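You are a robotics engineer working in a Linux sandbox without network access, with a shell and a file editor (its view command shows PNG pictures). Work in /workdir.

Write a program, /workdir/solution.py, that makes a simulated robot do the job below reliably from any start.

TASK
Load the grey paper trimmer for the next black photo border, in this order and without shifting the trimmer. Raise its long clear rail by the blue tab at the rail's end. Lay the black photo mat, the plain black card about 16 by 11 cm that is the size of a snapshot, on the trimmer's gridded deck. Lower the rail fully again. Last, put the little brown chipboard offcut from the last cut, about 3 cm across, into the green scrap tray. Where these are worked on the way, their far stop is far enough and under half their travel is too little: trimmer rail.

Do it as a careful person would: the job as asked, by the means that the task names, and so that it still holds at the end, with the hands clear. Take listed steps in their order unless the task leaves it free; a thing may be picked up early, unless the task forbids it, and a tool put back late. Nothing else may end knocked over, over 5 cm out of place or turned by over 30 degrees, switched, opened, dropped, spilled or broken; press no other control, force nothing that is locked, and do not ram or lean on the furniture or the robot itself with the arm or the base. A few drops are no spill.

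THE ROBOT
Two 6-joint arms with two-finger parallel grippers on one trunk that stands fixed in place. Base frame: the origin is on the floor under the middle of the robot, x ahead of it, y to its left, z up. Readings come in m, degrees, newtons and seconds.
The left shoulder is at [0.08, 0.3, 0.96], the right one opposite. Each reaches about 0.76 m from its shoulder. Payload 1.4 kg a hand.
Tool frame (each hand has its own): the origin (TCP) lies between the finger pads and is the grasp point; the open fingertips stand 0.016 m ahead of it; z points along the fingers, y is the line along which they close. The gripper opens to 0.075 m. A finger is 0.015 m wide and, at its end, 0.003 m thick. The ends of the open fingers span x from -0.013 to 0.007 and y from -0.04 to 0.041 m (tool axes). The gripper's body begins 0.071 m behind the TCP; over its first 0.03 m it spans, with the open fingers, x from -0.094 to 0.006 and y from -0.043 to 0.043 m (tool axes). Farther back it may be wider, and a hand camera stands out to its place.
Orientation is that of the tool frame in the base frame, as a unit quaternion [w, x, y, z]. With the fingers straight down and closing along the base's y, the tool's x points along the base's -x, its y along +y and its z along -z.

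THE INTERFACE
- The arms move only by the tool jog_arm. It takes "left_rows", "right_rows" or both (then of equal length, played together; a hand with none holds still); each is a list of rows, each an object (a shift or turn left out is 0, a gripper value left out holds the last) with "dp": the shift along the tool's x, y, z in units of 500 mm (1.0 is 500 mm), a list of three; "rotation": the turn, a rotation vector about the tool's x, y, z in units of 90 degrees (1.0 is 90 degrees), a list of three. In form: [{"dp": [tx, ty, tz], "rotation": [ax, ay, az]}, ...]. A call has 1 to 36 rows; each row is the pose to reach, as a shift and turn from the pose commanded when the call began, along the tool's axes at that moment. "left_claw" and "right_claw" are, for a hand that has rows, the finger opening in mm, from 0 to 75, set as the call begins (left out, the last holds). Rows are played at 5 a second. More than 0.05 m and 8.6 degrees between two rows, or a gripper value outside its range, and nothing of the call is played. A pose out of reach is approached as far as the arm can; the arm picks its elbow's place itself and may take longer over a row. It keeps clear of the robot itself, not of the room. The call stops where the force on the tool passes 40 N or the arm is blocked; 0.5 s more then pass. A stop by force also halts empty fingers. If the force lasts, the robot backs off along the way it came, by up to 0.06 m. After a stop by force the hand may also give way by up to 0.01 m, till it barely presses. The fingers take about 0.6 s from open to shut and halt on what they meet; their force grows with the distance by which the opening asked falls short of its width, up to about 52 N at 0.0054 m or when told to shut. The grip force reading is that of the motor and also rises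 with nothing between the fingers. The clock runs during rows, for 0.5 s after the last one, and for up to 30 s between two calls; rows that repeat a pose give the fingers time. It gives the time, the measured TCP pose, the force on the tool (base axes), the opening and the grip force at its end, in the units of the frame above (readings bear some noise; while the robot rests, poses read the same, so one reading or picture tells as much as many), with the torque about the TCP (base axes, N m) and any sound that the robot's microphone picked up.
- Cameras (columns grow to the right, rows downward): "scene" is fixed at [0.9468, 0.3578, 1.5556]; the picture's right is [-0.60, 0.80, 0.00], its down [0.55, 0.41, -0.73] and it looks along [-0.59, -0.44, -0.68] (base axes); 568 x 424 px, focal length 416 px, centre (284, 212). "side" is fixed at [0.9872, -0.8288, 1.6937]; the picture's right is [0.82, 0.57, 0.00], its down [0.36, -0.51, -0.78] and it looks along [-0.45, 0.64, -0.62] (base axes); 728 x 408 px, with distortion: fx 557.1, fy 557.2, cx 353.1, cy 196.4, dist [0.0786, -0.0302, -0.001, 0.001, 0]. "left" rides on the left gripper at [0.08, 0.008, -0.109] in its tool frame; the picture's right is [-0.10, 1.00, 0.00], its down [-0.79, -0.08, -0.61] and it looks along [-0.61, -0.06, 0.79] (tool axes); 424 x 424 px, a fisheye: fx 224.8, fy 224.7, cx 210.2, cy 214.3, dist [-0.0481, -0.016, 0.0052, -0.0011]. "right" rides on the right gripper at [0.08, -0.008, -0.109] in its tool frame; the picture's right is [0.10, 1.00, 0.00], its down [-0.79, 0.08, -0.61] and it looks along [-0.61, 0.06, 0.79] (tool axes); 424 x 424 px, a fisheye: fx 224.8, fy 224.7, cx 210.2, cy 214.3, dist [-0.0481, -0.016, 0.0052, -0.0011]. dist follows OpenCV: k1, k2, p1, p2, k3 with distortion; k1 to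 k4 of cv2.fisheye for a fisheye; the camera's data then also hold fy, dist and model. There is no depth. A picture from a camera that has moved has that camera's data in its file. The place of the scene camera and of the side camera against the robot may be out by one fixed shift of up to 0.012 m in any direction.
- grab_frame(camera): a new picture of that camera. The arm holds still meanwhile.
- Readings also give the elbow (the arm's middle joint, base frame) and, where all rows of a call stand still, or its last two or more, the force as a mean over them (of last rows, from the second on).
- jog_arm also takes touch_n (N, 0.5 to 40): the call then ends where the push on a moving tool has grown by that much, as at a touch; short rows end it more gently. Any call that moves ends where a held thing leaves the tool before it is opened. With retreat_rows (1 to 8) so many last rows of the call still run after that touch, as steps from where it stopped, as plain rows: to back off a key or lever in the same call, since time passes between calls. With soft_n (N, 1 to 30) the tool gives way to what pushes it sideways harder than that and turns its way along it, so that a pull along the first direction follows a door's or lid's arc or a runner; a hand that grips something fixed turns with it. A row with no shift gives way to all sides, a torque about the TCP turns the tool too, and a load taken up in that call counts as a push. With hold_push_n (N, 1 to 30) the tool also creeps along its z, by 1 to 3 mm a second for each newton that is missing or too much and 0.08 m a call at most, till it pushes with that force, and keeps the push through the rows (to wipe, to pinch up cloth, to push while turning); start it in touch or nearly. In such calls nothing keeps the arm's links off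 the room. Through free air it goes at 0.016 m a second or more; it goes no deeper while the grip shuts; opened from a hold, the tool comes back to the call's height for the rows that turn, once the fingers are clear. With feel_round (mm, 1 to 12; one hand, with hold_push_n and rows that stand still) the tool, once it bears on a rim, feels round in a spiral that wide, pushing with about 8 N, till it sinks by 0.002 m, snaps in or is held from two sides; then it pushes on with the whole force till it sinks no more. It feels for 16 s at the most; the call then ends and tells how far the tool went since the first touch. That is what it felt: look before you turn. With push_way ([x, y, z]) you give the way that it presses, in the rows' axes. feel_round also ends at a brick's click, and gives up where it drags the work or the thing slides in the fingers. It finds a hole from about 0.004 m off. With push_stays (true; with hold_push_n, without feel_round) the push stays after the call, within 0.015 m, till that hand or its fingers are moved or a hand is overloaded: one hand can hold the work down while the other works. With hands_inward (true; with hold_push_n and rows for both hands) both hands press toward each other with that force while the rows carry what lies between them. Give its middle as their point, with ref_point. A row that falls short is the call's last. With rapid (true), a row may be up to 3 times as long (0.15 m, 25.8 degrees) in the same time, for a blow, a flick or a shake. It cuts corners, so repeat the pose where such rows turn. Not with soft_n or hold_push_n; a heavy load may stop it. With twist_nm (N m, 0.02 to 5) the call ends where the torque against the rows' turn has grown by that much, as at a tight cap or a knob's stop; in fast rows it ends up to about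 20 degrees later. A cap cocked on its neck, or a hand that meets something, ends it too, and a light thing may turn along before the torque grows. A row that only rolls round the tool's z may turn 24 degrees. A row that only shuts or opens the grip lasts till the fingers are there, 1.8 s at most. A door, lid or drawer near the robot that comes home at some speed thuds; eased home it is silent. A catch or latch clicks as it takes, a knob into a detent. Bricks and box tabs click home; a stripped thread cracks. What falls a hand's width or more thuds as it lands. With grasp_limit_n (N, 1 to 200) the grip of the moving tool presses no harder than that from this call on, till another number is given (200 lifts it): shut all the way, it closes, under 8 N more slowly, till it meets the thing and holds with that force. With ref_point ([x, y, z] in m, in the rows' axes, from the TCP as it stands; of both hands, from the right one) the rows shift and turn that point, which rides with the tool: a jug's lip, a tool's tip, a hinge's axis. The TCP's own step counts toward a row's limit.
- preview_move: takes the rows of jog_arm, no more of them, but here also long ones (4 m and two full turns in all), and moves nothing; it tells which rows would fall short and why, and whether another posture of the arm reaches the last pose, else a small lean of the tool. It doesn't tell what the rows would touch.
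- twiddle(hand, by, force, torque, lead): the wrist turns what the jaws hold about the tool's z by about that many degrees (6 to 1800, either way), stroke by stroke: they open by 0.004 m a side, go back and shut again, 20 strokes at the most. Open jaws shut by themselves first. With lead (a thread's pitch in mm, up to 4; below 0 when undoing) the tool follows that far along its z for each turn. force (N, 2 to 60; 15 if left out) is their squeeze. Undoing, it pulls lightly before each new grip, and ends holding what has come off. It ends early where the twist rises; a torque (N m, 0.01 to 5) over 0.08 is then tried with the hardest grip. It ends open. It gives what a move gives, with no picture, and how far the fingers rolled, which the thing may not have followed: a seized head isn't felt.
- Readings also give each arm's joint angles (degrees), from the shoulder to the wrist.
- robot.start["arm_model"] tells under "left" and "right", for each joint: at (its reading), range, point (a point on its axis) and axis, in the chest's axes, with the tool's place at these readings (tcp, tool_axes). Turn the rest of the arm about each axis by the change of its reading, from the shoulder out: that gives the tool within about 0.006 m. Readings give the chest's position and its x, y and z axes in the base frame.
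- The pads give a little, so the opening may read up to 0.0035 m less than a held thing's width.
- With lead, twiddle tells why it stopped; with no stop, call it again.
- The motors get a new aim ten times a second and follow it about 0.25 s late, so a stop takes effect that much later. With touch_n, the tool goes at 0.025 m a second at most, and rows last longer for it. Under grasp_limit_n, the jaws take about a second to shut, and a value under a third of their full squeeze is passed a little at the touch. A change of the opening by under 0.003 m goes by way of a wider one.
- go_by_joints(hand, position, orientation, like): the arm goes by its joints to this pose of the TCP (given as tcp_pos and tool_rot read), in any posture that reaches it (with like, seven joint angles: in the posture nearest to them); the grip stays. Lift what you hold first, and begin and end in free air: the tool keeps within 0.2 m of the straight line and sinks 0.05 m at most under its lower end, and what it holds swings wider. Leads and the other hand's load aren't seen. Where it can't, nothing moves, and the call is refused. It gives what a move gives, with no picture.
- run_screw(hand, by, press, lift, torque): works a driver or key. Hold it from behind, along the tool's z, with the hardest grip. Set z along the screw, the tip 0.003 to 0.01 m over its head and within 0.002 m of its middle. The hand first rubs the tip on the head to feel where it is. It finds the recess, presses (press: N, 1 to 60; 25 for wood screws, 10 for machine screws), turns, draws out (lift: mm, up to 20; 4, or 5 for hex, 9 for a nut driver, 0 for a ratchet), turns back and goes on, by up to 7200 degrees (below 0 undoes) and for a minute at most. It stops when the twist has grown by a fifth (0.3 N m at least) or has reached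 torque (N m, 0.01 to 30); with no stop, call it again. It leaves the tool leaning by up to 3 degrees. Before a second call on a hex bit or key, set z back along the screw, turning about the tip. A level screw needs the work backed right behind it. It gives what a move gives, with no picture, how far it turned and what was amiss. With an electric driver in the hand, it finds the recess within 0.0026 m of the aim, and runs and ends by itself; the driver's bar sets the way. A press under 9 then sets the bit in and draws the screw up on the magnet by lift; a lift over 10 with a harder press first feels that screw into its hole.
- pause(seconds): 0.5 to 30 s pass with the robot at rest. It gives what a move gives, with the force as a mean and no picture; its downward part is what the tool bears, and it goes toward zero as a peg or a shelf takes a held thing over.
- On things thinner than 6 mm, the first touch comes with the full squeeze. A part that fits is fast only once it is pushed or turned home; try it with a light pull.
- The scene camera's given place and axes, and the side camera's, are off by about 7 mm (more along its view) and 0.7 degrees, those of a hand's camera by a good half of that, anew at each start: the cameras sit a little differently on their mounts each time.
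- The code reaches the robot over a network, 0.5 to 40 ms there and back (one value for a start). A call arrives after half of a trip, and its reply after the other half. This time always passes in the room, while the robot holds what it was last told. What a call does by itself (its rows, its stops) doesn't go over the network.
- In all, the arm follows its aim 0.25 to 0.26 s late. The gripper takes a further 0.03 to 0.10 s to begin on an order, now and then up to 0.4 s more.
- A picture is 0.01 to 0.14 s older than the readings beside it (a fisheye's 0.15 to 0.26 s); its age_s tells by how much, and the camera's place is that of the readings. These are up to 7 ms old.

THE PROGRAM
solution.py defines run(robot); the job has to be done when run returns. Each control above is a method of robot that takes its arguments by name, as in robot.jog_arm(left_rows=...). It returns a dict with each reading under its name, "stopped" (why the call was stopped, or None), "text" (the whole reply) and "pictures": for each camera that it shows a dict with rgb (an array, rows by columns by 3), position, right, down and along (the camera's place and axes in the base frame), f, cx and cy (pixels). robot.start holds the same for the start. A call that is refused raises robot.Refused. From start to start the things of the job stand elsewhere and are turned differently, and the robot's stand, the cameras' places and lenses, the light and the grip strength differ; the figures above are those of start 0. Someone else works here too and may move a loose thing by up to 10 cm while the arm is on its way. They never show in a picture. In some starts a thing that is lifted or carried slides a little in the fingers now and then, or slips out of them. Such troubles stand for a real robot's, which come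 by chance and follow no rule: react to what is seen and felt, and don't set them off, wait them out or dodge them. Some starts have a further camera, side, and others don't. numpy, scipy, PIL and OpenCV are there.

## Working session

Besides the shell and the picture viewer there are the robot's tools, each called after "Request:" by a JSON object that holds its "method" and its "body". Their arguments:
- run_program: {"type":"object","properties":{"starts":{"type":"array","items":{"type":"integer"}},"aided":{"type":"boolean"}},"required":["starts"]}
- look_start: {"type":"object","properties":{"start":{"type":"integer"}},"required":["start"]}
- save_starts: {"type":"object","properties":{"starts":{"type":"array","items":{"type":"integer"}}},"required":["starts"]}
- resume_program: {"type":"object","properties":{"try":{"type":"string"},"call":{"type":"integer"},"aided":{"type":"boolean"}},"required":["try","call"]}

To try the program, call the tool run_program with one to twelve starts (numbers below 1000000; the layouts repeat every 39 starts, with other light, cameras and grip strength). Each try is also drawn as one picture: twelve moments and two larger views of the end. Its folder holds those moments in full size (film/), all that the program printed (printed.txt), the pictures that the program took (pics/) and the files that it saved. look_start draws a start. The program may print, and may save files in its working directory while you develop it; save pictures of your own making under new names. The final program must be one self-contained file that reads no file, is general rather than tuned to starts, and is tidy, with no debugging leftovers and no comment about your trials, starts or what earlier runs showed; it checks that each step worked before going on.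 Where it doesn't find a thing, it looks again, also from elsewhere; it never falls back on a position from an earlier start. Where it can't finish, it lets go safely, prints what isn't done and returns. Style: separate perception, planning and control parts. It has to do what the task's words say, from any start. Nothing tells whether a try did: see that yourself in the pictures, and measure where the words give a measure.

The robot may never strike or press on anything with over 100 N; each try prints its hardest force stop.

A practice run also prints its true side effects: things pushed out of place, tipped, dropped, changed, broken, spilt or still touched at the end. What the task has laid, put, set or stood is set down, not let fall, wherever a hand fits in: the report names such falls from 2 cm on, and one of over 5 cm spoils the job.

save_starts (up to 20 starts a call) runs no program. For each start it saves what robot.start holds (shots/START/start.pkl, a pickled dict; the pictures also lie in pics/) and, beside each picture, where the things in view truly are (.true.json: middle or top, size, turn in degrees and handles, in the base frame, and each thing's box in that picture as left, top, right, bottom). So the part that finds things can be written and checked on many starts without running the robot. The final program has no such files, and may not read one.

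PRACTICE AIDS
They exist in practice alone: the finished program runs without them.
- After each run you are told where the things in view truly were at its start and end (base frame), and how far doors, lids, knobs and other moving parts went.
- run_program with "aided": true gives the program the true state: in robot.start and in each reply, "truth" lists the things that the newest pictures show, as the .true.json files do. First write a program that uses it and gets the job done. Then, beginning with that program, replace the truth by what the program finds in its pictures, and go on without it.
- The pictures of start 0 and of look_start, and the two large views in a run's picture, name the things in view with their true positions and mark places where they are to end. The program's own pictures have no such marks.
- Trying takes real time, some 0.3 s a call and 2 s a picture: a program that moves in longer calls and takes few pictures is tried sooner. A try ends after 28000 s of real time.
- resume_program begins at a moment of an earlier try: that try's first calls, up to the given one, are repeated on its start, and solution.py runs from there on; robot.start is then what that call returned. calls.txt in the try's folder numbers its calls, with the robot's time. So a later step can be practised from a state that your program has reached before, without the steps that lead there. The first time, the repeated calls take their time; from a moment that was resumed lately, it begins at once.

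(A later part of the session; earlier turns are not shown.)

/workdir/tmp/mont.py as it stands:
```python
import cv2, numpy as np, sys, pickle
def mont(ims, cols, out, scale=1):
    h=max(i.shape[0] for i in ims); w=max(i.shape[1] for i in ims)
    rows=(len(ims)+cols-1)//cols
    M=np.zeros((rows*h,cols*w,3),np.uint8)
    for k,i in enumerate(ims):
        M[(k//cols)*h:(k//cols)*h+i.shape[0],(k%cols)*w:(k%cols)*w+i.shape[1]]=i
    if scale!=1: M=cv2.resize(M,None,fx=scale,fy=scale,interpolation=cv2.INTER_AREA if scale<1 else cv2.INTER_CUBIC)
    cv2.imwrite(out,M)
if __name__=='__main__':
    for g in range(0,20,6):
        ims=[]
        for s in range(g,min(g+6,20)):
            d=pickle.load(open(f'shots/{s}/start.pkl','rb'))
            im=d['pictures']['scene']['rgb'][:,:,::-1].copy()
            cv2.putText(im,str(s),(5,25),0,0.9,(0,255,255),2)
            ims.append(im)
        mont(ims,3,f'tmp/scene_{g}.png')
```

```bash
cd /workdir && cat src/c_planning.py src/d_control.py
```

```text
# ======================================================================================
# Planning
# ======================================================================================

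HOVER = 0.042 * UP
OVERHANG = 0.035
TAB_OPENING = 0.028
UPRIGHT = 45 * DEG


class Goal(namedtuple("Goal", "point R opening spot firmness margin",
                      defaults=(FINGERTIP, (20, 20, 20), 0.008))):
    """The tool's `spot` is to be at `point`. Each of its axes is drawn towards that of R
    with its own firmness, and all but the fingers' ends keep `margin` from everything."""

    def shifted(self, shift):
        return self._replace(point=self.point + shift)

    def towards(self, other, share):
        swing = turn(share * turn_vector(other.R @ self.R.T))
        return other._replace(point=self.point + share * (other.point - self.point),
                              spot=self.spot + share * (other.spot - self.spot), R=swing @ self.R)


Posture = namedtuple("Posture", "q cost feasible")


def box(pose, xs, ys, zs):
    return pose @ Pose(np.mean([xs, ys, zs], axis=1)), np.ptp([xs, ys, zs], axis=1) / 2


def arm_hull(world, side, q, opening, tips=True):
    """The tool's pose, and spheres (x, y, z, radius) round the arm from the elbow on."""
    tool, joints = world.corrected(side, q)
    half = opening / 2
    ends = [[0.002, half + 0.002, 0.014, 0.003], [-0.006, half + 0.005, -0.02, 0.012]]
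    paired = np.array([[0.002, half + 0.024, -0.06, 0.004], [-0.02, half + 0.031, -0.06, 0.004],
                       [-0.04, half + 0.028, -0.066, 0.004], [-0.005, 0.032, -0.082, 0.013],
                       [-0.044, 0.032, -0.082, 0.013], [-0.083, 0.032, -0.082, 0.013]] + ends * tips)
    middle = [[0.088, world.mounts[side].p[1], -0.12, 0.022], [0.04, 0, -0.12, 0.012],
              [-0.07, 0, -0.095, 0.025], [-0.043, 0, -0.12, 0.037], [-0.043, 0, -0.165, 0.037]]
    hand = np.vstack([paired, paired * [1, -1, 1, 1], middle])
    hand[:, :3] = tool(hand[:, :3])
    wrist_motor = 1.8 * joints[4] - 0.8 * hand[-1, :3]
    links = np.vstack([wrist_motor, np.linspace(joints[3], joints[2], 5)])
    return tool, np.vstack([hand, np.c_[links, np.full(6, 0.043)]])


class Planner:
    """Postures and paths for one arm, among the things as they are known now."""

    # How far the joints keep from their limits, and the elbow from being straight.
    LOW_MARGIN, HIGH_MARGIN = np.radians([[4, 4, 24, 3, 10, 3], [4, 4, 6, 3, 10, 3]])

    def __init__(self, world, side, other):
        self.world, self.side, self.kinematics = world, side, world.kinematics[side]
        self.low = self.kinematics.low + self.LOW_MARGIN
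        self.high = self.kinematics.high - self.HIGH_MARGIN
        self.other_arm = arm_hull(world, other.side, other.q, other.opening)[1]
        poses, halves = zip(*self.obstacles())
        self.centres = np.array([pose.p for pose in poses])[:, None]
        self.axes, self.halves = np.array([pose.R for pose in poses]), np.array(halves)[:, None]

    def obstacles(self):
        world = self.world
        yield box(Pose(np.zeros(3)), *zip(BEAM_LOW, BEAM_HIGH))
        for kinematics in world.kinematics.values():
            yield box(Pose(kinematics.points[0]), (-0.05, 0.05), (-0.05, 0.05), (-0.06, 0.08))
        if "edge" in world.slots:
            yield box(world.pose("edge"), (-2, 2), (0, 2), (-0.2, 0))
        else:
            yield box(Pose(world.table_z * UP), (-2, 2), (-2, 2), (-0.2, 0))
        if "trimmer" in world.slots:
            trimmer = world.pose("trimmer")
            yield box(trimmer, BASE_X, BASE_Y, (-DECK_HEIGHT, 0))
            yield box(trimmer, BASE_X, (0.13, BASE_Y[1]), (0, 0.015))
            if world.rail_angle is not None:
                yield box(rail_pose(trimmer, world.rail_angle), RAIL_X, (TAB_Y[0], HINGE[1]), TAB_Z)
        if world.tray:
            for side, wall in itertools.product((-1, 1), (0, 1)):
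                extent = spans(TRAY_SIZE)
                extent[wall] = side * (TRAY_SIZE[wall] / 2 - np.array([0, 0.003]))
                yield box(world.tray, *extent, (0, TRAY_HEIGHT))

    def gaps(self, q, opening, tips=False):
        """The tool's pose and the free distance round each sphere of the arm."""
        tool, hull = arm_hull(self.world, self.side, q, opening, tips)
        beyond = np.abs((hull[:, :3] - self.centres) @ self.axes) - self.halves
        to_boxes = np.linalg.norm(beyond.clip(0), axis=-1) + beyond.max(-1).clip(None, 0)
        to_arm = (np.linalg.norm(hull[:, :3] - self.other_arm[:, None, :3], axis=-1)
                  - self.other_arm[:, 3:] - 0.03)
        return tool, np.minimum(to_boxes.min(0), to_arm.min(0)) - hull[:, 3]

    def azimuth(self, point):
        x, y, _ = point - self.kinematics.points[0]
        return np.arctan2(y, x)

    def leaning(self, point, lean, roll=0.0):
        """The tool pointing down at a point, leaning away from the shoulder and rolled."""
        bearing = self.azimuth(point)
        pointing = np.sin(lean) * heading(bearing) - np.cos(lean) * UP
        return tool_axes(pointing, heading(bearing + np.pi / 2)) @ turn(roll * UP)

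    def solve(self, goal, seed):
        """The posture near `seed` that meets the goal best."""
        def faults(q):
            tool, gaps = self.gaps(q, goal.opening)
            return np.r_[2000 * (tool(goal.spot) - goal.point), 2000 * (goal.margin - gaps).clip(0),
                         ((tool.R - goal.R) * goal.firmness).ravel(), 0.2 * (q - seed)]

        result = least_squares(faults, np.clip(seed, self.low + 1e-4, self.high - 1e-4),
                               bounds=(self.low, self.high), xtol=1e-4, ftol=1e-4, max_nfev=60)
        return Posture(result.x, np.sum(result.fun[:-6] ** 2), np.abs(result.fun[:-15]).max() < 3)

    def posture(self, goal):
        """The best posture for the goal, whatever the arm's present one."""
        pose, seeds = Pose(goal.point - goal.R @ goal.spot, goal.R), []
        swivel = self.kinematics.axes[0, 2] * self.azimuth(pose([0, 0, -0.17]))
        for wrist in (0.9, -0.3):
            guess = np.array([swivel, 0.6, 1.5, wrist, np.pi / 2, 0])
            seeds.append(self.kinematics.inverse(pose, guess, self.low, self.high))
        return self.solve(goal, min(seeds, key=lambda seed: seed[1])[0])

    def along(self, goals, seed=None, step=0.02):
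        """Postures along straight lines through the goals, or None where that cannot be done."""
        postures = [self.posture(goals[0]) if seed is None else self.solve(goals[0], seed)]
        for start, end in zip(goals, goals[1:]):
            size = max(np.linalg.norm(end.point - start.point),
                       0.12 * np.linalg.norm(turn_vector(end.R @ start.R.T)))
            for share in np.linspace(0, 1, int(size / step) + 2)[1:]:
                if not postures[-1].feasible:
                    return None
                postures.append(self.solve(start.towards(end, share), postures[-1].q))
        return postures if postures[-1].feasible else None

    def transit(self, start, end, opening):
        """Waypoints in joint space from one posture to another through free air."""
        def room(q):
            return self.gaps(q, opening, tips=True)[1]

        needed = np.minimum(np.minimum(room(start), room(end)) - 0.003, 0.035)

        def clear(a, b):
            steps = np.linspace(a, b, int(np.abs(b - a).max() / 0.04) + 2)
            return all((room(q) > needed).all() for q in steps[::-1])

        rng = np.random.default_rng(0)
        for spread in np.linspace(0, 0.8, 400):
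            via = np.clip((start + end) / 2 + spread * rng.normal(size=6), self.low, self.high)
            if clear(start, via) and clear(end, via):
                return [via, end]
        return None


def look_goal(planner, point, distance, lean, roll):
    """The hand camera looking past the fingers at a point."""
    spot = planner.world.mounts[planner.side](distance * unit([0, -0.25, 1]))
    return Goal(point, planner.leaning(point, lean, roll), WIDE_OPEN, spot, (5, 5, 5), 0.04)


def rail_goal(trimmer, angle, finger):
    """The tab between the fingers, which come from the deck's side, and against the lower
    finger (-1) or the upper (1). There is so much play that they cannot drag the trimmer."""
    rail = rail_pose(trimmer, angle)
    dip = np.interp(angle, [3 * DEG, 40 * DEG], [27 * DEG, 8 * DEG])
    inward = np.interp(angle, [4 * DEG, 12 * DEG], [0.007, 0.01])
    point = rail([TAB_X[0], TAB_Y[0] + inward, np.interp(finger, [-1, 1], TAB_Z)])
    return Goal(point, rail.R @ tool_axes([np.cos(dip), 0.12, -np.sin(dip)], UP), TAB_OPENING,
                FINGERTIP + [0, finger * TAB_OPENING / 2, -0.015], (2, 5, 2), 0.006)


def plan_swing(trimmer, start, end):
    """Goals for turning the rail between two angles: the way in, the swing, the way out."""
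    def finger(angle):
        # Near upright the rail has to be pulled down; lower, it sinks by its own weight.
        return -1 if end > start else np.interp(angle, [45 * DEG, 85 * DEG], [-1, 1])

    def way_out(angle):
        loose = rail_goal(trimmer, angle + 1.2 * DEG * finger(angle), finger(angle))
        if angle > UPRIGHT:
            return [loose, loose.shifted(-0.075 * trimmer.R[:, 0])]
        rail = rail_pose(trimmer, angle)
        beside = loose.shifted(-0.03 * rail.R[:, 1])
        return [loose, beside, beside.shifted(0.06 * rail.R[:, 2])]

    angles = np.linspace(start, end, int(abs(end - start) / (3 * DEG)) + 2)
    way_in, leave = way_out(start)[::-1], way_out(end)
    return way_in, [way_in[-1], *(rail_goal(trimmer, a, finger(a)) for a in angles)], leave


def sideways(bearing, dip, flip):
    """The tool pointing along a bearing and a little down, one finger over the other."""
    return tool_axes(np.cos(dip) * heading(bearing) - np.sin(dip) * UP, flip * UP)


Slide = namedtuple("Slide", "cost q goals target")


def plan_slide(planner, route, on_deck):
    """How shut fingertips can slide the mat through the poses of a route, or None."""
    trimmer, edge = planner.world.pose("trimmer"), planner.world.pose("edge")
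    spots = itertools.product((0, 0.03, -0.03, 0.06, -0.06), (0, 0.038, -0.038), [0])
    best = None
    for spot, roll in itertools.product(sorted(spots, key=np.linalg.norm), (0, 1, -1)):
        if best and np.linalg.norm(spot) > best.cost:
            break
        points = np.array([mat(spot) for mat in route])
        local = trimmer.local(points) * [1, 1, 0]
        if on_deck:
            points, supported = trimmer(local), outside(local, DECK_X, DECK_Y) < -0.003
        else:
            points[:, 2], supported = edge.p[2], outside(local, BASE_X, BASE_Y) > 0.03
        if not supported.all() or edge.local(points)[:, 1].min() < 0.012:
            continue
        first = Goal(points[0], planner.leaning(points[0], 0, roll), 0, FINGERTIP, (1, 1, 3), 0.015)
        posture = planner.posture(first)
        R = planner.gaps(posture.q, 0)[0].R
        goals = [first._replace(point=point, R=turn((mat.yaw - route[0].yaw) * UP) @ R, firmness=(6, 6, 6))
                 for point, mat in zip(points, route)]
        if path := planner.along([goals[0].shifted(HOVER), *goals], posture.q, 0.05):
            cost = np.linalg.norm(spot) + 0.004 * (posture.cost + path[-1].cost)
            if not best or cost < best.cost:
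                best = Slide(cost, path[0].q, goals, route[-1])
    return best


def plan_slide_on_deck(planner):
    """A slide that brings the mat square onto the deck, if some of it lies there already."""
    mat, trimmer = planner.world.pose("mat"), planner.world.pose("trimmer")
    yaw = mat.yaw + wrapped(trimmer.yaw - mat.yaw, np.pi / 2)
    middle = trimmer([0, trimmer.local(mat.p)[1].clip(-0.04, 0.02), 0])
    return plan_slide(planner, [mat, Pose.flat(*middle[:2], yaw, middle[2])], True)


def route_clearance(world, route):
    """The least distance from the sliding mat to the other things, once it is under way."""
    others = [world.pose("trimmer")(outline(rectangle(BASE_X, BASE_Y), [DARKER] * 4).points)]
    if world.tray:
        others.append(world.tray(outline(centred_rectangle(TRAY_SIZE), [DARKER] * 4).points))
    if world.offcut:
        others.append(world.offcut(np.c_[OFFCUT_OUTLINE, np.zeros(4)]))
    steps = np.vstack([np.linspace([*a.p[:2], a.yaw], [*b.p[:2], a.yaw + wrapped(b.yaw - a.yaw)], 15)
                       for a, b in zip(route, route[1:])])
    gaps = [outside(Pose.flat(*step).local(np.vstack(others)), *spans(MAT_SIZE)).min() for step in steps]
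    return min(gaps) - min(gaps[0] - 0.002, 0.006)


def plan_slide_to_edge(planner):
    """A slide past the other things to where the mat overhangs the table and can be pinched."""
    world = planner.world
    edge = world.pose("edge")
    mat = edge.inverse() @ world.pose("mat")
    (x, y, _), trimmer_x = mat.p, edge.local(world.pose("trimmer").p)[0]
    away, square = np.sign(x - trimmer_x), mat.yaw - wrapped(mat.yaw, np.pi)
    end_y = MAT_SIZE[1] / 2 - OVERHANG
    for end_x in trimmer_x + away * np.array([0.21, 0.23, 0.25, 0.28]):
        wide_x = x + away * 0.04
        detours = ([], [(x, end_y)], [(end_x, y)], [(wide_x, y), (wide_x, end_y)])
        routes = [[edge @ mat, *(edge @ Pose.flat(*point, square) for point in [*vias, (end_x, end_y)])]
                  for vias in detours]
        routes = [route for route in routes if route_clearance(world, route) > 0]
        if routes and plan_pinch(planner, routes[0][-1]):
            for route in routes:
                if slide := plan_slide(planner, route, False):
                    return slide
    return None


def overhang(edge, mat, along):
    """How far the mat stands out over the table's edge at a place along that edge."""
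    depths = np.arange(0, 0.12, 0.0005)
    points = mat.local(edge([[along, -depth, 0] for depth in depths]))
    return depths[outside(points, *spans(MAT_SIZE)) < 0].max(initial=0)


Pinch = namedtuple("Pinch", "q way_in tilt held")


def plan_pinch(planner, mat):
    """How to get one finger under the overhanging mat and tilt the mat up until it lies
    nearly along the fingers, so that they can shut without creasing it. Or None."""
    def cost(choice):
        incline, slant, offset, _ = choice
        return incline + 0.5 * abs(slant) + 400 * abs(offset)

    edge, depth = planner.world.pose("edge"), 0.022
    middle, inward = edge.local(mat.p)[0], edge.R[:, 1]
    pivot = edge([0, edge.local(mat(centred_rectangle(MAT_SIZE)))[:, 1].max(), 0])
    choices = itertools.product((12, 24, 34, 43, 52, 60), (0, -20, 20), (0, 0.033, -0.033), (1, -1))
    for choice in sorted(choices, key=cost):
        (incline, slant), (offset, flip) = np.radians(choice[:2]), choice[2:]
        free = overhang(edge, mat, middle + offset)
        if free < depth + 0.005:
            continue
        flat = sideways(edge.yaw + np.pi / 2 + slant, 0, flip)
        opening = (depth * np.sin(incline) + 0.024) / np.cos(incline)
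        rim, spot = edge([middle + offset, -free, 0]), FINGERTIP - [0, flip * opening / 2, depth]
        under = Goal(rim - 0.007 * UP, turn(-incline * edge.R[:, 0]) @ flat, opening, spot, (30, 30, 30), 0.01)
        before = under.shifted(-depth * under.R[:, 2] - 0.01 * inward)
        posture = planner.posture(before)
        if not posture.feasible or posture.cost > 8:
            continue
        above = before.shifted(HOVER)._replace(firmness=(8, 4, 4))
        tilted = under._replace(point=pivot + turn(-max(incline - 20 * DEG, 0) * edge.R[:, 0]) @ (rim - pivot))
        path = planner.along([before, above], posture.q, 0.03)
        if path and planner.along([before, under, tilted], posture.q, 0.03):
            held = Pose(rim - flat @ (spot * [1, 0, 1]), flat).inverse() @ mat
            return Pinch(path[-1].q, [above, before, under], [under, tilted], held)
    return None


def plan_carry(planner, q, held):
    """Goals that carry the mat, whose pose in the tool frame is `held`, low over the table
    and lay it on the middle of the deck, and the goals of the way out. Or None."""
    tool, trimmer = planner.gaps(q, 0)[0], planner.world.pose("trimmer")
    flip = np.sign(tool.R[2, 1])
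    bearing = tool.yaw - flip * np.pi / 2
    skew = (Pose(np.zeros(3), sideways(0, 0, flip)) @ held).yaw
    far_edge = np.r_[held.p[:2], held(centred_rectangle(MAT_SIZE))[:, 2].max()]
    now = Goal(tool(far_edge), tool.R, 0, far_edge, (15, 3, 3), 0.01)
    raised = now.shifted((trimmer.p[2] + 0.016 - now.point[2]) * UP)._replace(R=sideways(bearing, 12 * DEG, flip))
    swings = [wrapped(trimmer.yaw + quarter * np.pi / 2 - skew - bearing) for quarter in range(4)]
    for quarter in sorted(range(4), key=lambda i: abs(swings[i]) + 2 * (i % 2 == 0)):
        final = bearing + swings[quarter]
        flat = sideways(final, 0, flip)
        # The finger under the mat draws it back a little as it is pulled out.
        laid = Pose(trimmer.p - flat @ held.p + 0.01 * heading(final), flat)
        over = raised._replace(point=laid(far_edge) + 0.016 * UP, R=sideways(final, 14 * DEG, flip))
        down = Goal(laid(FINGERTIP) + 0.015 * UP, sideways(final, 25 * DEG, flip), 0.018,
                    FINGERTIP, (30, 6, 6), 0.003)
        path = planner.along([now, raised, over, down], q, 0.04)
        if path and path[-1].cost < 8:
            back = down.shifted(-0.035 * heading(final))
            return [now, raised, over, down], [down, back, back.shifted(HOVER)]
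    return None


Pick = namedtuple("Pick", "cost q goal")


def plan_pick(planner):
    """The best way to set both fingertips on the table, one on each side of the offcut."""
    offcut, picks = planner.world.offcut, []
    for (normal, width), flip, slant in itertools.product(OFFCUT_GRIPS, (0, np.pi), (0, -0.25, 0.25)):
        R = tool_axes(-UP, heading(offcut.yaw + normal + flip + slant))
        goal = Goal(offcut.p, R, width + 0.013 + 0.012 * abs(slant), FINGERTIP, (0, 120, 2), 0.01)
        posture = planner.posture(goal)
        above = planner.solve(goal.shifted(HOVER), posture.q)
        if posture.feasible and above.feasible and posture.cost < 6:
            tips = planner.gaps(planner.solve(goal.shifted(0.012 * UP), posture.q).q, goal.opening, True)[1]
            cost = posture.cost + 80 * width + 4 * abs(slant) + 600 * max(0.008 - tips.min(), 0)
            picks.append(Pick(cost, above.q, goal))
    return sorted(picks, key=lambda pick: pick.cost)


def plan_drop(planner, q):
    """Goals that take the held offcut over the tray's wall and down to its floor. Or None."""
    tray, tool = planner.world.tray, planner.gaps(q, 0)[0]
    here = Goal(tool(FINGERTIP), tool.R, 0.025, FINGERTIP, (1, 3, 3), 0.008)
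    nearer = -heading(planner.azimuth(tray.p)) @ tray.R * np.r_[TRAY_SIZE / 2 - 0.03, 0]
    for shift in (0, 0.5, 1, -0.5, -1):
        floor = tray(shift * nearer + (TRAY_FLOOR + 0.002) * UP)
        swing = turn((planner.azimuth(floor) - planner.azimuth(here.point)) * UP)
        down = here._replace(point=floor, R=swing @ tool.R)
        goals = [here, down.shifted((here.point[2] - floor[2]) * UP), down]
        if planner.along(goals, q, 0.04):
            return goals
    return None


# ======================================================================================
# Control
# ======================================================================================

class Arm:
    """Drives one arm along paths in joint space, making up for the joints' friction."""

    STIFFNESS = np.array([80, 80, 80, 10, 10, 10])
    FRICTION = np.array([0.28, 0.35, 0.25, 0.03, 0.045, 0.05])
    LEVERS = np.array([0.6, 0.6, 0.45, 0.25, 0.18, 0.06])

    def __init__(self, robot, side, kinematics):
        self.robot, self.side, self.kinematics = robot, side, kinematics
        self.note(robot.start)
        self.aim = self.command = self.q
        self.commanded_pose, self.commanded_opening = read_pose(robot.start, side), self.opening

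    def note(self, reading):
        q = np.radians(reading[self.side + "_joint angles"])[Kinematics.MOVING]
        tool, _, jacobian = self.kinematics.chain(q)
        J, miss = jacobian[:3], reading[self.side + "_tcp_pos"] - tool.p
        self.q = q + J.T @ np.linalg.solve(J @ J.T + 0.02 * np.eye(3), miss)
        self.opening = reading[self.side + "_grip_width"]

    @property
    def state(self):
        return ArmState(self.side, self.q, np.tanh((self.q - self.command) / 0.002), self.opening)

    def friction_lag(self, q):
        """How far each joint trails its command while it moves."""
        load = np.abs(self.kinematics.weight_torques(*self.kinematics.chain(q)))
        return (self.FRICTION + 0.065 * load) / self.STIFFNESS

    def swing_to(self, q):
        """Let the robot find its own way to a posture in free air."""
        pose = self.kinematics.forward(q)
        x, y, z, w = Rotation.from_matrix(pose.R).as_quat().tolist()
        reply = self.robot.go_by_joints(hand=self.side, position=pose.p.tolist(),
                                        orientation=[w, x, y, z],
                                        like=np.degrees(np.insert(q, 2, 0)).tolist())
        self.aim = q
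        return self.conclude(reply, q)

    def conclude(self, reply, command):
        """Take in the reply to a move. Tells whether the move ran to its end."""
        self.note(reply)
        if reply["stopped"] or "commanded pose is now" in reply["text"]:
            self.aim = self.command = self.q
            self.commanded_pose = read_pose(reply, self.side)
            return False
        self.command, self.commanded_pose = command, self.kinematics.forward(command)
        return True

    def play(self, commands, **options):
        for first in range(0, len(commands), 36):
            batch, origin = commands[first:first + 36], self.commanded_pose.inverse()
            steps = [origin @ self.kinematics.forward(q) for q in batch]
            rows = [{"dp": (step.p / 0.5).tolist(),
                     "rotation": (turn_vector(step.R) / (np.pi / 2)).tolist()} for step in steps]
            if not self.conclude(self.robot.jog_arm(**{self.side + "_rows": rows}, **options), batch[-1]):
                return False
        return True

    @property
    def holding(self):
        return self.commanded_opening == 0 and self.opening > 0.0006

    def grip(self, opening, force=200):
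        if opening != self.commanded_opening:
            self.commanded_opening = opening
            self.play([self.command] * 6, grasp_limit_n=force,
                      **{self.side + "_claw": float(1000 * min(opening, WIDE_OPEN))})

    def timed(self, waypoints, speed):
        """The path from the present aim as one posture a row, easing in and out."""
        knots = np.array([self.aim, *waypoints])
        fine = np.vstack([np.linspace(a, b, 8) for a, b in zip(knots, knots[1:])])
        poses = [self.kinematics.forward(q) for q in fine]
        twists = np.array([a.twist_to(b) for a, b in zip(poses, poses[1:])])
        rows = np.max([np.linalg.norm(twists[:, :3], axis=1) / (0.2 * speed),
                       np.linalg.norm(twists[:, 3:], axis=1) / min(1.2 * speed, 5 * DEG),
                       np.abs(np.diff(fine, axis=0)).max(1) / (6 * DEG)], axis=0)
        clock = np.r_[0, np.cumsum(rows + 1e-9)]
        pace = np.r_[0.5, np.ones(int(clock[-1])), 0.5, 0.2]
        times = np.cumsum(pace) / pace.sum() * clock[-1]
        return np.column_stack([np.interp(times, clock, column) for column in fine.T])

    def follow(self, waypoints, speed=0.13, press=0.0):
        """Go through the postures, the fingertips pressing down with `press` newtons."""
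        lead, commands = self.command - self.aim, []
        for q in self.timed(waypoints, speed):
            lag = self.friction_lag(q)
            lead = (lead.clip(-lag, lag) + 12 * (q - self.aim)).clip(-lag, lag)
            commands.append(q + lead - press * self.kinematics.chain(q)[2][2] / self.STIFFNESS)
            self.aim = q
        return self.play(commands + commands[-1:])

    def settle(self, tolerance=0.0015):
        """Nudge the joints that have stuck short of their aim or slid past it."""
        for _ in range(6):
            there, here = (self.kinematics.forward(q)(FINGERTIP) for q in (self.aim, self.q))
            if np.linalg.norm(there - here) < tolerance:
                return
            miss = self.aim - self.q
            lag = np.maximum(np.sign(miss) * (self.command - self.q), 0.9 * self.friction_lag(self.q))
            nudged = self.aim + np.sign(miss) * lag
            self.play([np.where(np.abs(miss) * self.LEVERS > 0.0007, nudged, self.command)] * 2)
```

```bash
cd /workdir && cat src/e_job.py dev/harness.py; cat tmp/lg.sh tmp/m.py tmp/simworld.py
```

```text
# ======================================================================================
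# Job
# ======================================================================================

LANDMARKS = ("trimmer", "mat", "edge", "fingers")


def required(result, complaint):
    if not result:
        raise Setback(complaint)
    return result


class Worker:
    """The robot at the table: its arms, its cameras and what it knows."""

    def __init__(self, robot):
        self.robot, self.world = robot, World(robot.start)
        self.arms = {side: Arm(robot, side, self.world.kinematics[side]) for side in SIDES}
        self.arm = self.arms["left"]
        self.fixed_cameras = [name for name in robot.start["pictures"] if name not in SIDES]

    def planner(self, side=None):
        side = side or self.arm.side
        return Planner(self.world, side, self.arms[SIDES[1 - SIDES.index(side)]].state)

    def travel(self, q):
        """Go to a posture through free air."""
        for _ in range(2):
            path = self.planner().transit(self.arm.aim, q, self.arm.opening)
            if path is not None and self.arm.follow(path, 0.2):
                return
        raise Setback("the arm finds no free way")

    def trace(self, goals, speed=0.06, press=0.0):
        """Move along straight lines through the goals."""
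        postures = required(self.planner().along(goals, self.arm.aim), "a move is out of reach")
        required(self.arm.follow([p.q for p in postures], speed, press), "a move was cut short")

    def back_off(self):
        """Set down whatever is held, and draw the hand back into free air."""
        def here(opening):
            tool = self.world.tool(self.arm.state)
            return Goal(tool(FINGERTIP), tool.R, opening, FINGERTIP, (3, 3, 3), 0.003)

        def nearest(goal):
            self.arm.follow([self.planner().solve(goal, self.arm.aim).q], 0.05)

        if self.arm.holding:
            goal = here(0.02)
            on_deck = outside(self.world.pose("trimmer").local(goal.point), BASE_X, BASE_Y) < 0.01
            level = self.world.table_z + on_deck * DECK_HEIGHT + 0.012
            nearest(goal.shifted((level - goal.point[2]) * UP))
            self.arm.grip(self.arm.opening + 0.014)
        goal = here(self.arm.opening)
        nearest(goal.shifted(0.03 * UP - 0.04 * goal.R[:, 2]))

    def picture(self, camera):
        arm = self.arms.get(camera)
        view = View(camera, self.robot.grab_frame(camera=camera)["pictures"][camera],
                    arm and arm.state)
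        self.world.place_camera(view)
        if arm:
            view.hide_own_gripper(self.world.mount(camera))
        for other in self.arms.values():
            if other is not arm:
                tool, hull = arm_hull(self.world, other.side, other.q, other.opening)
                view.spheres += [*zip(hull[:, :3], hull[:, 3]), (tool([-0.01, 0, -0.03]), 0.055)]
        return view

    def overview(self):
        return [self.picture(camera) for camera in self.fixed_cameras]

    def glance(self, names=LANDMARKS):
        """A picture from the hand as it stands, which also refines the estimate."""
        view = self.picture(self.arm.side)
        view.confirmed = self.world.absorb(view, names)
        return view

    def look_at(self, point, distance=0.25, lean=15 * DEG, roll=0.0):
        """Bring the hand camera to a point. Gives its view in a list, empty if out of reach."""
        planner = self.planner()
        posture = planner.posture(look_goal(planner, point, distance, lean, roll))
        if not posture.feasible:
            return []
        self.travel(posture.q)
        if self.arm.opening < WIDE_OPEN - 0.005:
            self.arm.grip(WIDE_OPEN)
        return [self.glance()]

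    def viewpoints(self, near):
        """Places to look at, all over the table within reach, beginning near a point."""
        steps = 0.13 * np.array(list(itertools.product(range(-5, 6), range(-5, 6), [0])))
        points = near + np.array(sorted(steps, key=np.linalg.norm)) @ self.world.pose("trimmer").R.T
        points[:, 2] = self.world.table_z
        reach = np.linalg.norm((points - self.arm.kinematics.points[0])[:, :2], axis=1)
        useful = (reach > 0.2) & (reach < 0.75)
        if "edge" in self.world.slots:
            useful &= self.world.pose("edge").local(points)[:, 1] > 0
        return [near, *points[1:][useful[1:]][:14]]


def survey(worker):
    """Find the things, and learn the arm's errors from pictures in varied postures."""
    world, views = worker.world, worker.overview()
    for arm in worker.arms.values():
        arm.swing_to(PARKED)
    views += worker.overview()
    required(find_trimmer(world, views) or find_trimmer(world, [*map(worker.picture, SIDES)]),
             "the trimmer was not found")
    views = views[len(worker.fixed_cameras):]
    for spot, lean, roll in (([0, 0], 25, 0), ([-0.05, -0.1], 30, -60), ([-0.1, 0.05], 5, 60),
                             ([-0.1, 0.1], 40, 0), ([-0.1, 0], 0, 0)):
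        views += worker.look_at(world.pose("trimmer")([*spot, 0]), 0.28, lean * DEG, roll * DEG)
    find_tray(world, views)
    find_mat(world, views)
    views += locate_mat(worker)
    required(find_table_edge(world, views), "the table's edge was not found")


def locate_mat(worker):
    """Measure the mat from close by, searching for it if need be. Gives the view of it."""
    world = worker.world
    for point in worker.viewpoints(world.pose("mat" if "mat" in world.slots else "trimmer").p):
        views = worker.look_at(point, 0.25, 5 * DEG)
        seen = find_mat(world, views)
        if seen and np.linalg.norm(world.pose("mat").p - point) < 0.05:
            return views
        if seen or find_mat(world, views + worker.overview()):
            for roll in (0, 1, -1):
                views = worker.look_at(world.pose("mat").p, 0.25, 5 * DEG, roll)
                if find_mat(world, views):
                    return views
    raise Setback("the mat was not found")


def locate_tray(worker):
    world = worker.world
    for point in worker.viewpoints((world.tray or world.pose("trimmer")).p):
        views = worker.look_at(point, 0.27)
        if find_tray(world, views + worker.overview()):
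            if np.linalg.norm(world.tray.p - point) > 0.05:
                find_tray(world, views + worker.look_at(world.tray.p, 0.27))
            return
    raise Setback("the tray was not found")


def measure_offcut(world, views, near, least=0.035):
    """Enter the offcut's exact pose, if the views show it near a point."""
    contrast, pose = offcut_candidates(world, views, near, 0.035)[0]
    if contrast > least:
        world.offcut = Pose.flat(*pose.p[:2], pose.yaw, world.table_z)
    return contrast if contrast > least else 0


def locate_offcut(worker):
    """Search the table for the offcut and check each likely place from close by."""
    world, rejected = worker.world, []
    start = world.offcut.p if world.offcut else (world.pose("mat").p + (world.tray or world.pose("mat")).p) / 2
    for point in worker.viewpoints(start):
        views = worker.look_at(point, 0.23)
        for contrast, pose in offcut_candidates(world, views, point, 0.22, count=3):
            if contrast < 0.028 or any(np.linalg.norm(pose.p - other) < 0.015 for other in rejected):
                continue
            close = [view for roll in (-0.6, 0.6) for view in worker.look_at(pose.p, 0.2, 10 * DEG, roll)]
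            if measure_offcut(world, close, pose.p):
                return True
            rejected.append(pose.p)
    return False


def locate_rail(worker):
    """Measure the trimmer's place and the rail's angle, looking first where the tab should be."""
    world = worker.world
    world.loosen("trimmer", [0.002, 0.002, 0.01, 0, 0.002])
    worker.look_at(world.pose("trimmer")([0, -0.05, 0]), 0.27, 25 * DEG)
    expected = world.rail_angle
    for angle in (expected, 0, RAIL_TRAVEL, 0.75 * RAIL_TRAVEL):
        way_in = plan_swing(world.pose("trimmer"), angle, RAIL_TRAVEL - angle)[0]
        worker.travel(worker.planner().posture(way_in[0].shifted(-0.02 * world.pose("trimmer").R[:, 0])).q)
        found = measure_rail(world, [worker.glance(), *worker.overview()])
        if found is not None:
            world.rail_angle = found.clip(0, RAIL_TRAVEL) if found > 0.8 * DEG else 0.0
            return world.rail_angle
    raise Setback("the rail's tab was not found")


def turn_rail(worker, end):
    world, arm, start = worker.world, worker.arm, worker.world.rail_angle
    way_in = plan_swing(world.pose("trimmer"), start, end)[0]
    worker.travel(worker.planner().posture(way_in[0]).q)
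    arm.grip(2 * TAB_OPENING if start > UPRIGHT else TAB_OPENING)
    worker.trace(way_in[:-1])
    arm.settle(0.003)
    worker.glance()
    way_in, swing, way_out = plan_swing(world.pose("trimmer"), start, end)
    world.rail_angle = None
    try:
        worker.trace(way_in[-2:], 0.03)
        arm.settle(0.0025)
        arm.grip(TAB_OPENING)
        worker.trace(swing, 0.08)
        if end > UPRIGHT:
            arm.grip(2 * TAB_OPENING)
        worker.trace([swing[-1], *way_out], 0.05)
    finally:
        world.rail_angle = end


def slide_mat(worker, slide, press):
    world, goals = worker.world, slide.goals
    worker.travel(slide.q)
    if "mat" not in worker.glance().confirmed:
        was = world.pose("mat")
        find_mat(world, [worker.glance(), *worker.overview()])
        required(np.linalg.norm(world.pose("mat").p - was.p) < 0.015, "the mat has been moved")
    worker.arm.grip(0, 10)
    worker.trace([goals[0].shifted(HOVER), goals[0]], 0.04)
    worker.trace(goals[:1], press=press)
    world.expect_mat(slide.target)
    worker.trace(goals, 0.04, press)
    worker.trace([goals[-1], goals[-1].shifted(HOVER)], 0.15)


def carry_mat(worker, pinch):
    world, arm = worker.world, worker.arm
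    arm.grip(pinch.tilt[0].opening)
    worker.travel(pinch.q)
    worker.glance()
    worker.trace(pinch.way_in[:2], 0.05)
    arm.settle(0.0025)
    worker.glance()
    world.loosen("mat", [0.005, 0.005, 0.05])
    worker.trace(pinch.way_in[1:], 0.03)
    arm.settle(0.0025)
    worker.trace(pinch.tilt, 0.04)
    worker.glance(["trimmer"])
    arm.grip(0, 30)
    worker.glance(["trimmer"])
    required(arm.holding, "the fingers missed the mat")
    carry, way_out = required(plan_carry(worker.planner(), arm.aim, pinch.held), "the deck is out of reach")
    worker.trace(carry)
    required(arm.holding, "the mat slipped out of the fingers")
    world.expect_mat(world.tool(arm.state) @ pinch.held)
    arm.grip(way_out[0].opening)
    worker.trace(way_out, 0.05)


def mat_lies_on_deck(worker):
    locate_mat(worker)
    corners = worker.world.pose("mat")(centred_rectangle(MAT_SIZE))
    return outside(worker.world.pose("trimmer").local(corners), DECK_X, (DECK_Y[0], 0.135)).max() < -0.008


def advance_mat(worker):
    """Do the next thing that brings the mat nearer to its place on the deck."""
    planner = worker.planner()
    if slide := plan_slide_on_deck(planner):
        slide_mat(worker, slide, 1.5)
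    elif pinch := plan_pinch(planner, worker.world.pose("mat")):
        carry_mat(worker, pinch)
    else:
        slide_mat(worker, required(plan_slide_to_edge(planner), "the mat cannot be slid to the edge"), 2.5)


def offcut_lies_in_tray(worker):
    world = worker.world
    locate_tray(worker)
    required(locate_offcut(worker), "the offcut was not found")
    return outside(world.tray.local(world.offcut.p), *spans(TRAY_SIZE)) < -0.004


def bin_offcut(worker):
    world, arm = worker.world, worker.arm
    pick = required(plan_pick(worker.planner()), "the offcut is out of reach")[0]
    worker.travel(pick.q)
    required(measure_offcut(world, [worker.glance()], world.offcut.p, 0.02), "the offcut has been moved")
    goal = pick.goal._replace(point=world.offcut.p)
    near = goal.shifted(0.007 * UP)
    arm.grip(goal.opening)
    worker.trace([goal.shifted(HOVER), near], 0.04)
    arm.settle()
    worker.glance()
    worker.trace([near, goal], 0.02)
    worker.trace([goal], press=1.5)
    worker.glance([])
    arm.grip(0, 10)
    worker.glance([])
    required(arm.holding, "the fingers missed the offcut")
    worker.trace([goal, goal.shifted(HOVER)], 0.05)
    worker.glance([])
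    goals = required(plan_drop(worker.planner(), arm.aim), "the tray is out of reach")
    worker.trace(goals[:2])
    worker.glance([])
    worker.trace(goals[1:], 0.03)
    required(arm.holding, "the offcut slipped out of the fingers")
    world.offcut = Pose.flat(*goals[-1].point[:2], 0, world.table_z)
    worker.glance([])
    arm.grip(arm.opening + 0.01)
    worker.trace(goals[:0:-1], 0.05)


STEPS = (
    ("raise the rail", lambda worker: locate_rail(worker) > RAIL_TRAVEL - 6 * DEG,
     lambda worker: turn_rail(worker, RAIL_TRAVEL), 4),
    ("lay the mat on the deck", mat_lies_on_deck, advance_mat, 12),
    ("lower the rail", lambda worker: locate_rail(worker) == 0, lambda worker: turn_rail(worker, 0.0), 4),
    ("put the offcut into the tray", offcut_lies_in_tray, bin_offcut, 3),
)


def accomplish(worker, is_done, act, tries):
    """Look and act in turn until the pictures show that the step is done."""
    trouble = Setback("it did not succeed")
    for tries_left in range(tries, -1, -1):
        try:
            if is_done(worker):
                return
            if tries_left:
                act(worker)
        except (Setback, worker.robot.Refused) as error:
            log("SETBACK", error)
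            trouble = error
            worker.back_off()
    raise trouble


def run(robot):
    worker, remaining = Worker(robot), list(STEPS)
    try:
        survey(worker)
        locate_offcut(worker)
        while remaining:
            accomplish(worker, *remaining[0][1:])
            remaining.pop(0)
        worker.travel(PARKED)
    except (Setback, robot.Refused) as error:
        for name, *_ in remaining:
            print(f"Not done: {name}")
        print(f"Stopped because {error}")


# ---------------------------------------------------------------- dev harness
import pickle as _pk, time as _time, traceback as _tb, sys as _sys, copy as _copy
np.set_printoptions(suppress=True, linewidth=200, precision=1)
_LOG = open("log.txt", "w"); _S = dict(n=0, t=0, truth={}, views=[], worker=None)
def log(*a): print(f"[{_S['n']:3d} {_S['t']:5.0f}]", *a, file=_LOG, flush=True)
def _where():
    f = _sys._getframe(2); names = []
    while f and f.f_code.co_name != "run": names.append(f.f_code.co_name); f = f.f_back
    return ">".join(n for n in names[::-1] if n not in ("play", "_w", "<listcomp>", "follow"))[-60:]
class _Robot:
    def __init__(s, r): s.r = r; s.start = r.start; s.Refused = r.Refused
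    def __getattr__(s, name):
        def _w(**kw):
            out = getattr(s.r, name)(**kw); _S['n'] += 1; _S['t'] = out.get('t', _S['t']); _S['last'] = out
            if name == "grab_frame": _S['pic'] = out['pictures'][kw['camera']]
            if name == "grab_frame" and out.get('truth'):
                for t in out['truth']:
                    if t['name'] in ("trimmer rail", "black photo mat", "chipboard offcut", "trimmer deck", "green scrap tray"):
                        d = {k: t[k] for k in ("centre", "top", "now", "yaw", "top_z", "tilt") if k in t and not (k == "centre" and "now" in t)}
                        if 'own_corners' in t:
                            c = np.array(t['own_corners']); d['yaw'] = round(float(np.degrees(np.arctan2(*(c[1]-c[0])[1::-1])))); d['cz'] = [round((z-0.76)*1000) for z in c[:, 2].tolist()]
                        if _S['truth'].get(t['name']) != d: _S['truth'][t['name']] = d; log("   TRUE", t['name'], d)
            return out
        return _w
_conclude = Arm.conclude
def _c(self, reply, command):
    aim = self.aim; ok = _conclude(self, reply, command); W = _S['worker'].world
    e = (self.kinematics.forward(self.q)(FINGERTIP) - self.kinematics.forward(aim)(FINGERTIP)) * 1e3
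    tip = W.tool(self.state)(FINGERTIP)
    if "trimmer" in W.slots: T = W.pose("trimmer"); T = Pose.flat(*T.p[:2], T.yaw, W.table_z); tip = T.local(tip); e = e @ T.R
    log(_where(), self.side[0], "tip", tip * 1e3, "miss", e, "F", reply[self.side + "_force"], "w", round(self.opening * 1e3, 1), reply[self.side + "_grip_force"], "" if ok else "STOP " + str(reply["stopped"] or reply["text"][:300]))
    return ok
Arm.conclude = _c
_absorb = World.absorb
def _a(self, view, names):
    b = view.on_hand and "trimmer" in self.slots and self.pose("trimmer").local(self.tool(view.arm)(FINGERTIP))
    r = _absorb(self, view, names)
    log("   absorb", view.name, "".join(n[0] for n in names), "->", "".join(n[0] for n in r), "" if b is False else (self.pose("trimmer").local(self.tool(view.arm)(FINGERTIP)) - b) * 1e3)
    return r
World.absorb = _a
_picture = Worker.picture
def _p(self, camera):
    v = _picture(self, camera); W = self.world
    _S['views'].append(dict(n=_S['n'], where=_where(), name=camera, pic=_S['pic'], arm=v.arm and tuple(v.arm), spheres=v.spheres, truth=dict(_S['truth']),
        world={k: (("P", x.p, x.R) if isinstance(x, Pose) else _copy.deepcopy(x)) for k, x in vars(W).items() if k not in ("kinematics", "mounts")}))
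    return v
Worker.picture = _p
_init = Worker.__init__
def _i(self, robot): _init(self, robot); _S['worker'] = self
Worker.__init__ = _i
_trace = Worker.trace
def _w(self, *a, **k):
    r = _trace(self, *a, **k)
    if not r: log("   TRACE FAILED", _where())
    return r
Worker.trace = _w
def _fmt(r):
    if isinstance(r, Pose):
        T = _S['worker'].world.pose("trimmer"); return f"P{T.local(r.p)[:2]*1e3} {(r.yaw-T.yaw)/DEG:.0f}"
    if isinstance(r, Goal): return f"G{-np.degrees(np.arcsin(r.R[2,2])):.0f}"
    if isinstance(r, (tuple, list)) and len(r) > 5: return _fmt(r[:1]) + f"..{len(r)}"
    if isinstance(r, (tuple, list)) and len(r) < 6: return "(" + ", ".join(map(_fmt, r)) + ")"
    if isinstance(r, (float, np.floating)): return f"{r:.3f}"
    return str(r)[:40].replace("\n", "")
def _spy(name):
    f = globals()[name]
    def _w(*a, **k):
        t0 = _time.process_time(); r = f(*a, **k); log("  ", name, "=>", _fmt(r), f"{_time.process_time()-t0:.1f}s"); return r
    globals()[name] = _w
for _n in [n for n in list(globals()) if n.startswith(("find_", "measure_", "plan_", "offcut_cand")) and n not in ("plan_swing", "plan_slide", "measure_offcut")]: _spy(_n)
_run = run
def run(robot):
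    t0 = _time.process_time()
    try: _run(_Robot(robot))
    except Exception: log(_tb.format_exc()); print(_tb.format_exc()[-600:])
    log("END cpu", round(_time.process_time() - t0))
    _pk.dump(dict(start={k: v for k, v in robot.start.items()}, views=_S['views']), open("views.pkl", "wb"))
#!/bin/sh
# lg.sh RUNDIR from to
awk -v a=$2 -v b=$3 '{n=substr($0,2,3)+0; if ((n>=a && n<=b) || $0 !~ /^\[/) print}' /workdir/runs/$1/log.txt | sed -e 's/  */ /g' -e "s/'//g" -e 's/\[ /[/g' | cut -c1-${4:-150}
import sys,glob,cv2,numpy as np
sys.path.insert(0,'/workdir/tmp')
from mont import mont
# usage: m.py run cols scale ids...
run=glob.glob(f'/workdir/runs/{sys.argv[1]}*')[0]; cols=int(sys.argv[2]); sc=float(sys.argv[3])
ims=[]
fs=[]
for a in sys.argv[4:]:
    if a in('left','right','scene','side'): fs+=sorted(glob.glob(f'{run}/pics/*_{a}.png'))[1:]
    elif '-' in a:
        x,y=a.split('-')
        for k in range(int(x),int(y)+1): fs+=sorted(glob.glob(f'{run}/pics/{k:03d}_*.png'))
    else: fs+=sorted(glob.glob(f'{run}/pics/{int(a):03d}_*.png'))
for f in fs:
    im=cv2.imread(f); im=(255*(im/255)**0.7).astype(np.uint8)
    cv2.putText(im,f.split('/')[-1][:-4],(3,14),0,0.5,(0,255,255),1); ims.append(im)
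mont(ims,cols,'/workdir/tmp/a.png',sc)
import sys,time; sys.path[:0]=['/workdir/tmp']
from common import *
exec(''.join(open(f'/workdir/src/{n}.py').read() for n in('a_geometry','b_perception','c_planning')))
np.set_printoptions(suppress=True,linewidth=200,precision=0)
def true_world(s):
    st=start(s); t=truth(s); W=World(st); d=t['trimmer deck']
    W.declare('table',[0.76],[1e-3]); W.declare('trimmer',[*d['top'][:2],d['yaw']*DEG,0.0123,0.023],[1e-3]*5)
    tr=W.pose('trimmer'); W.declare('edge',[*tr([-0.237,-0.11,0])[:2],tr.yaw],[1e-3]*3)
    m=t.get('black photo mat'); c=np.array(m['own_corners']) if m else None
    W.declare('mat',[*(m['centre'] if m else tr([-0.237,0.03,0]))[:2],np.arctan2(*(c[1]-c[0])[1::-1]) if m else tr.yaw],[1e-3]*3)
    y=t['green scrap tray']; W.tray=Pose.flat(*y['centre'][:2],y['yaw']*DEG,0.76)
    o=t.get('chipboard offcut'); W.offcut=o and Pose.flat(*o['centre'][:2],o['yaw']*DEG,0.76)
    return W
def parked(W,side):
    s=1 if side=='right' else -1
    return ArmState(side,PARKED,0,0.075)
```

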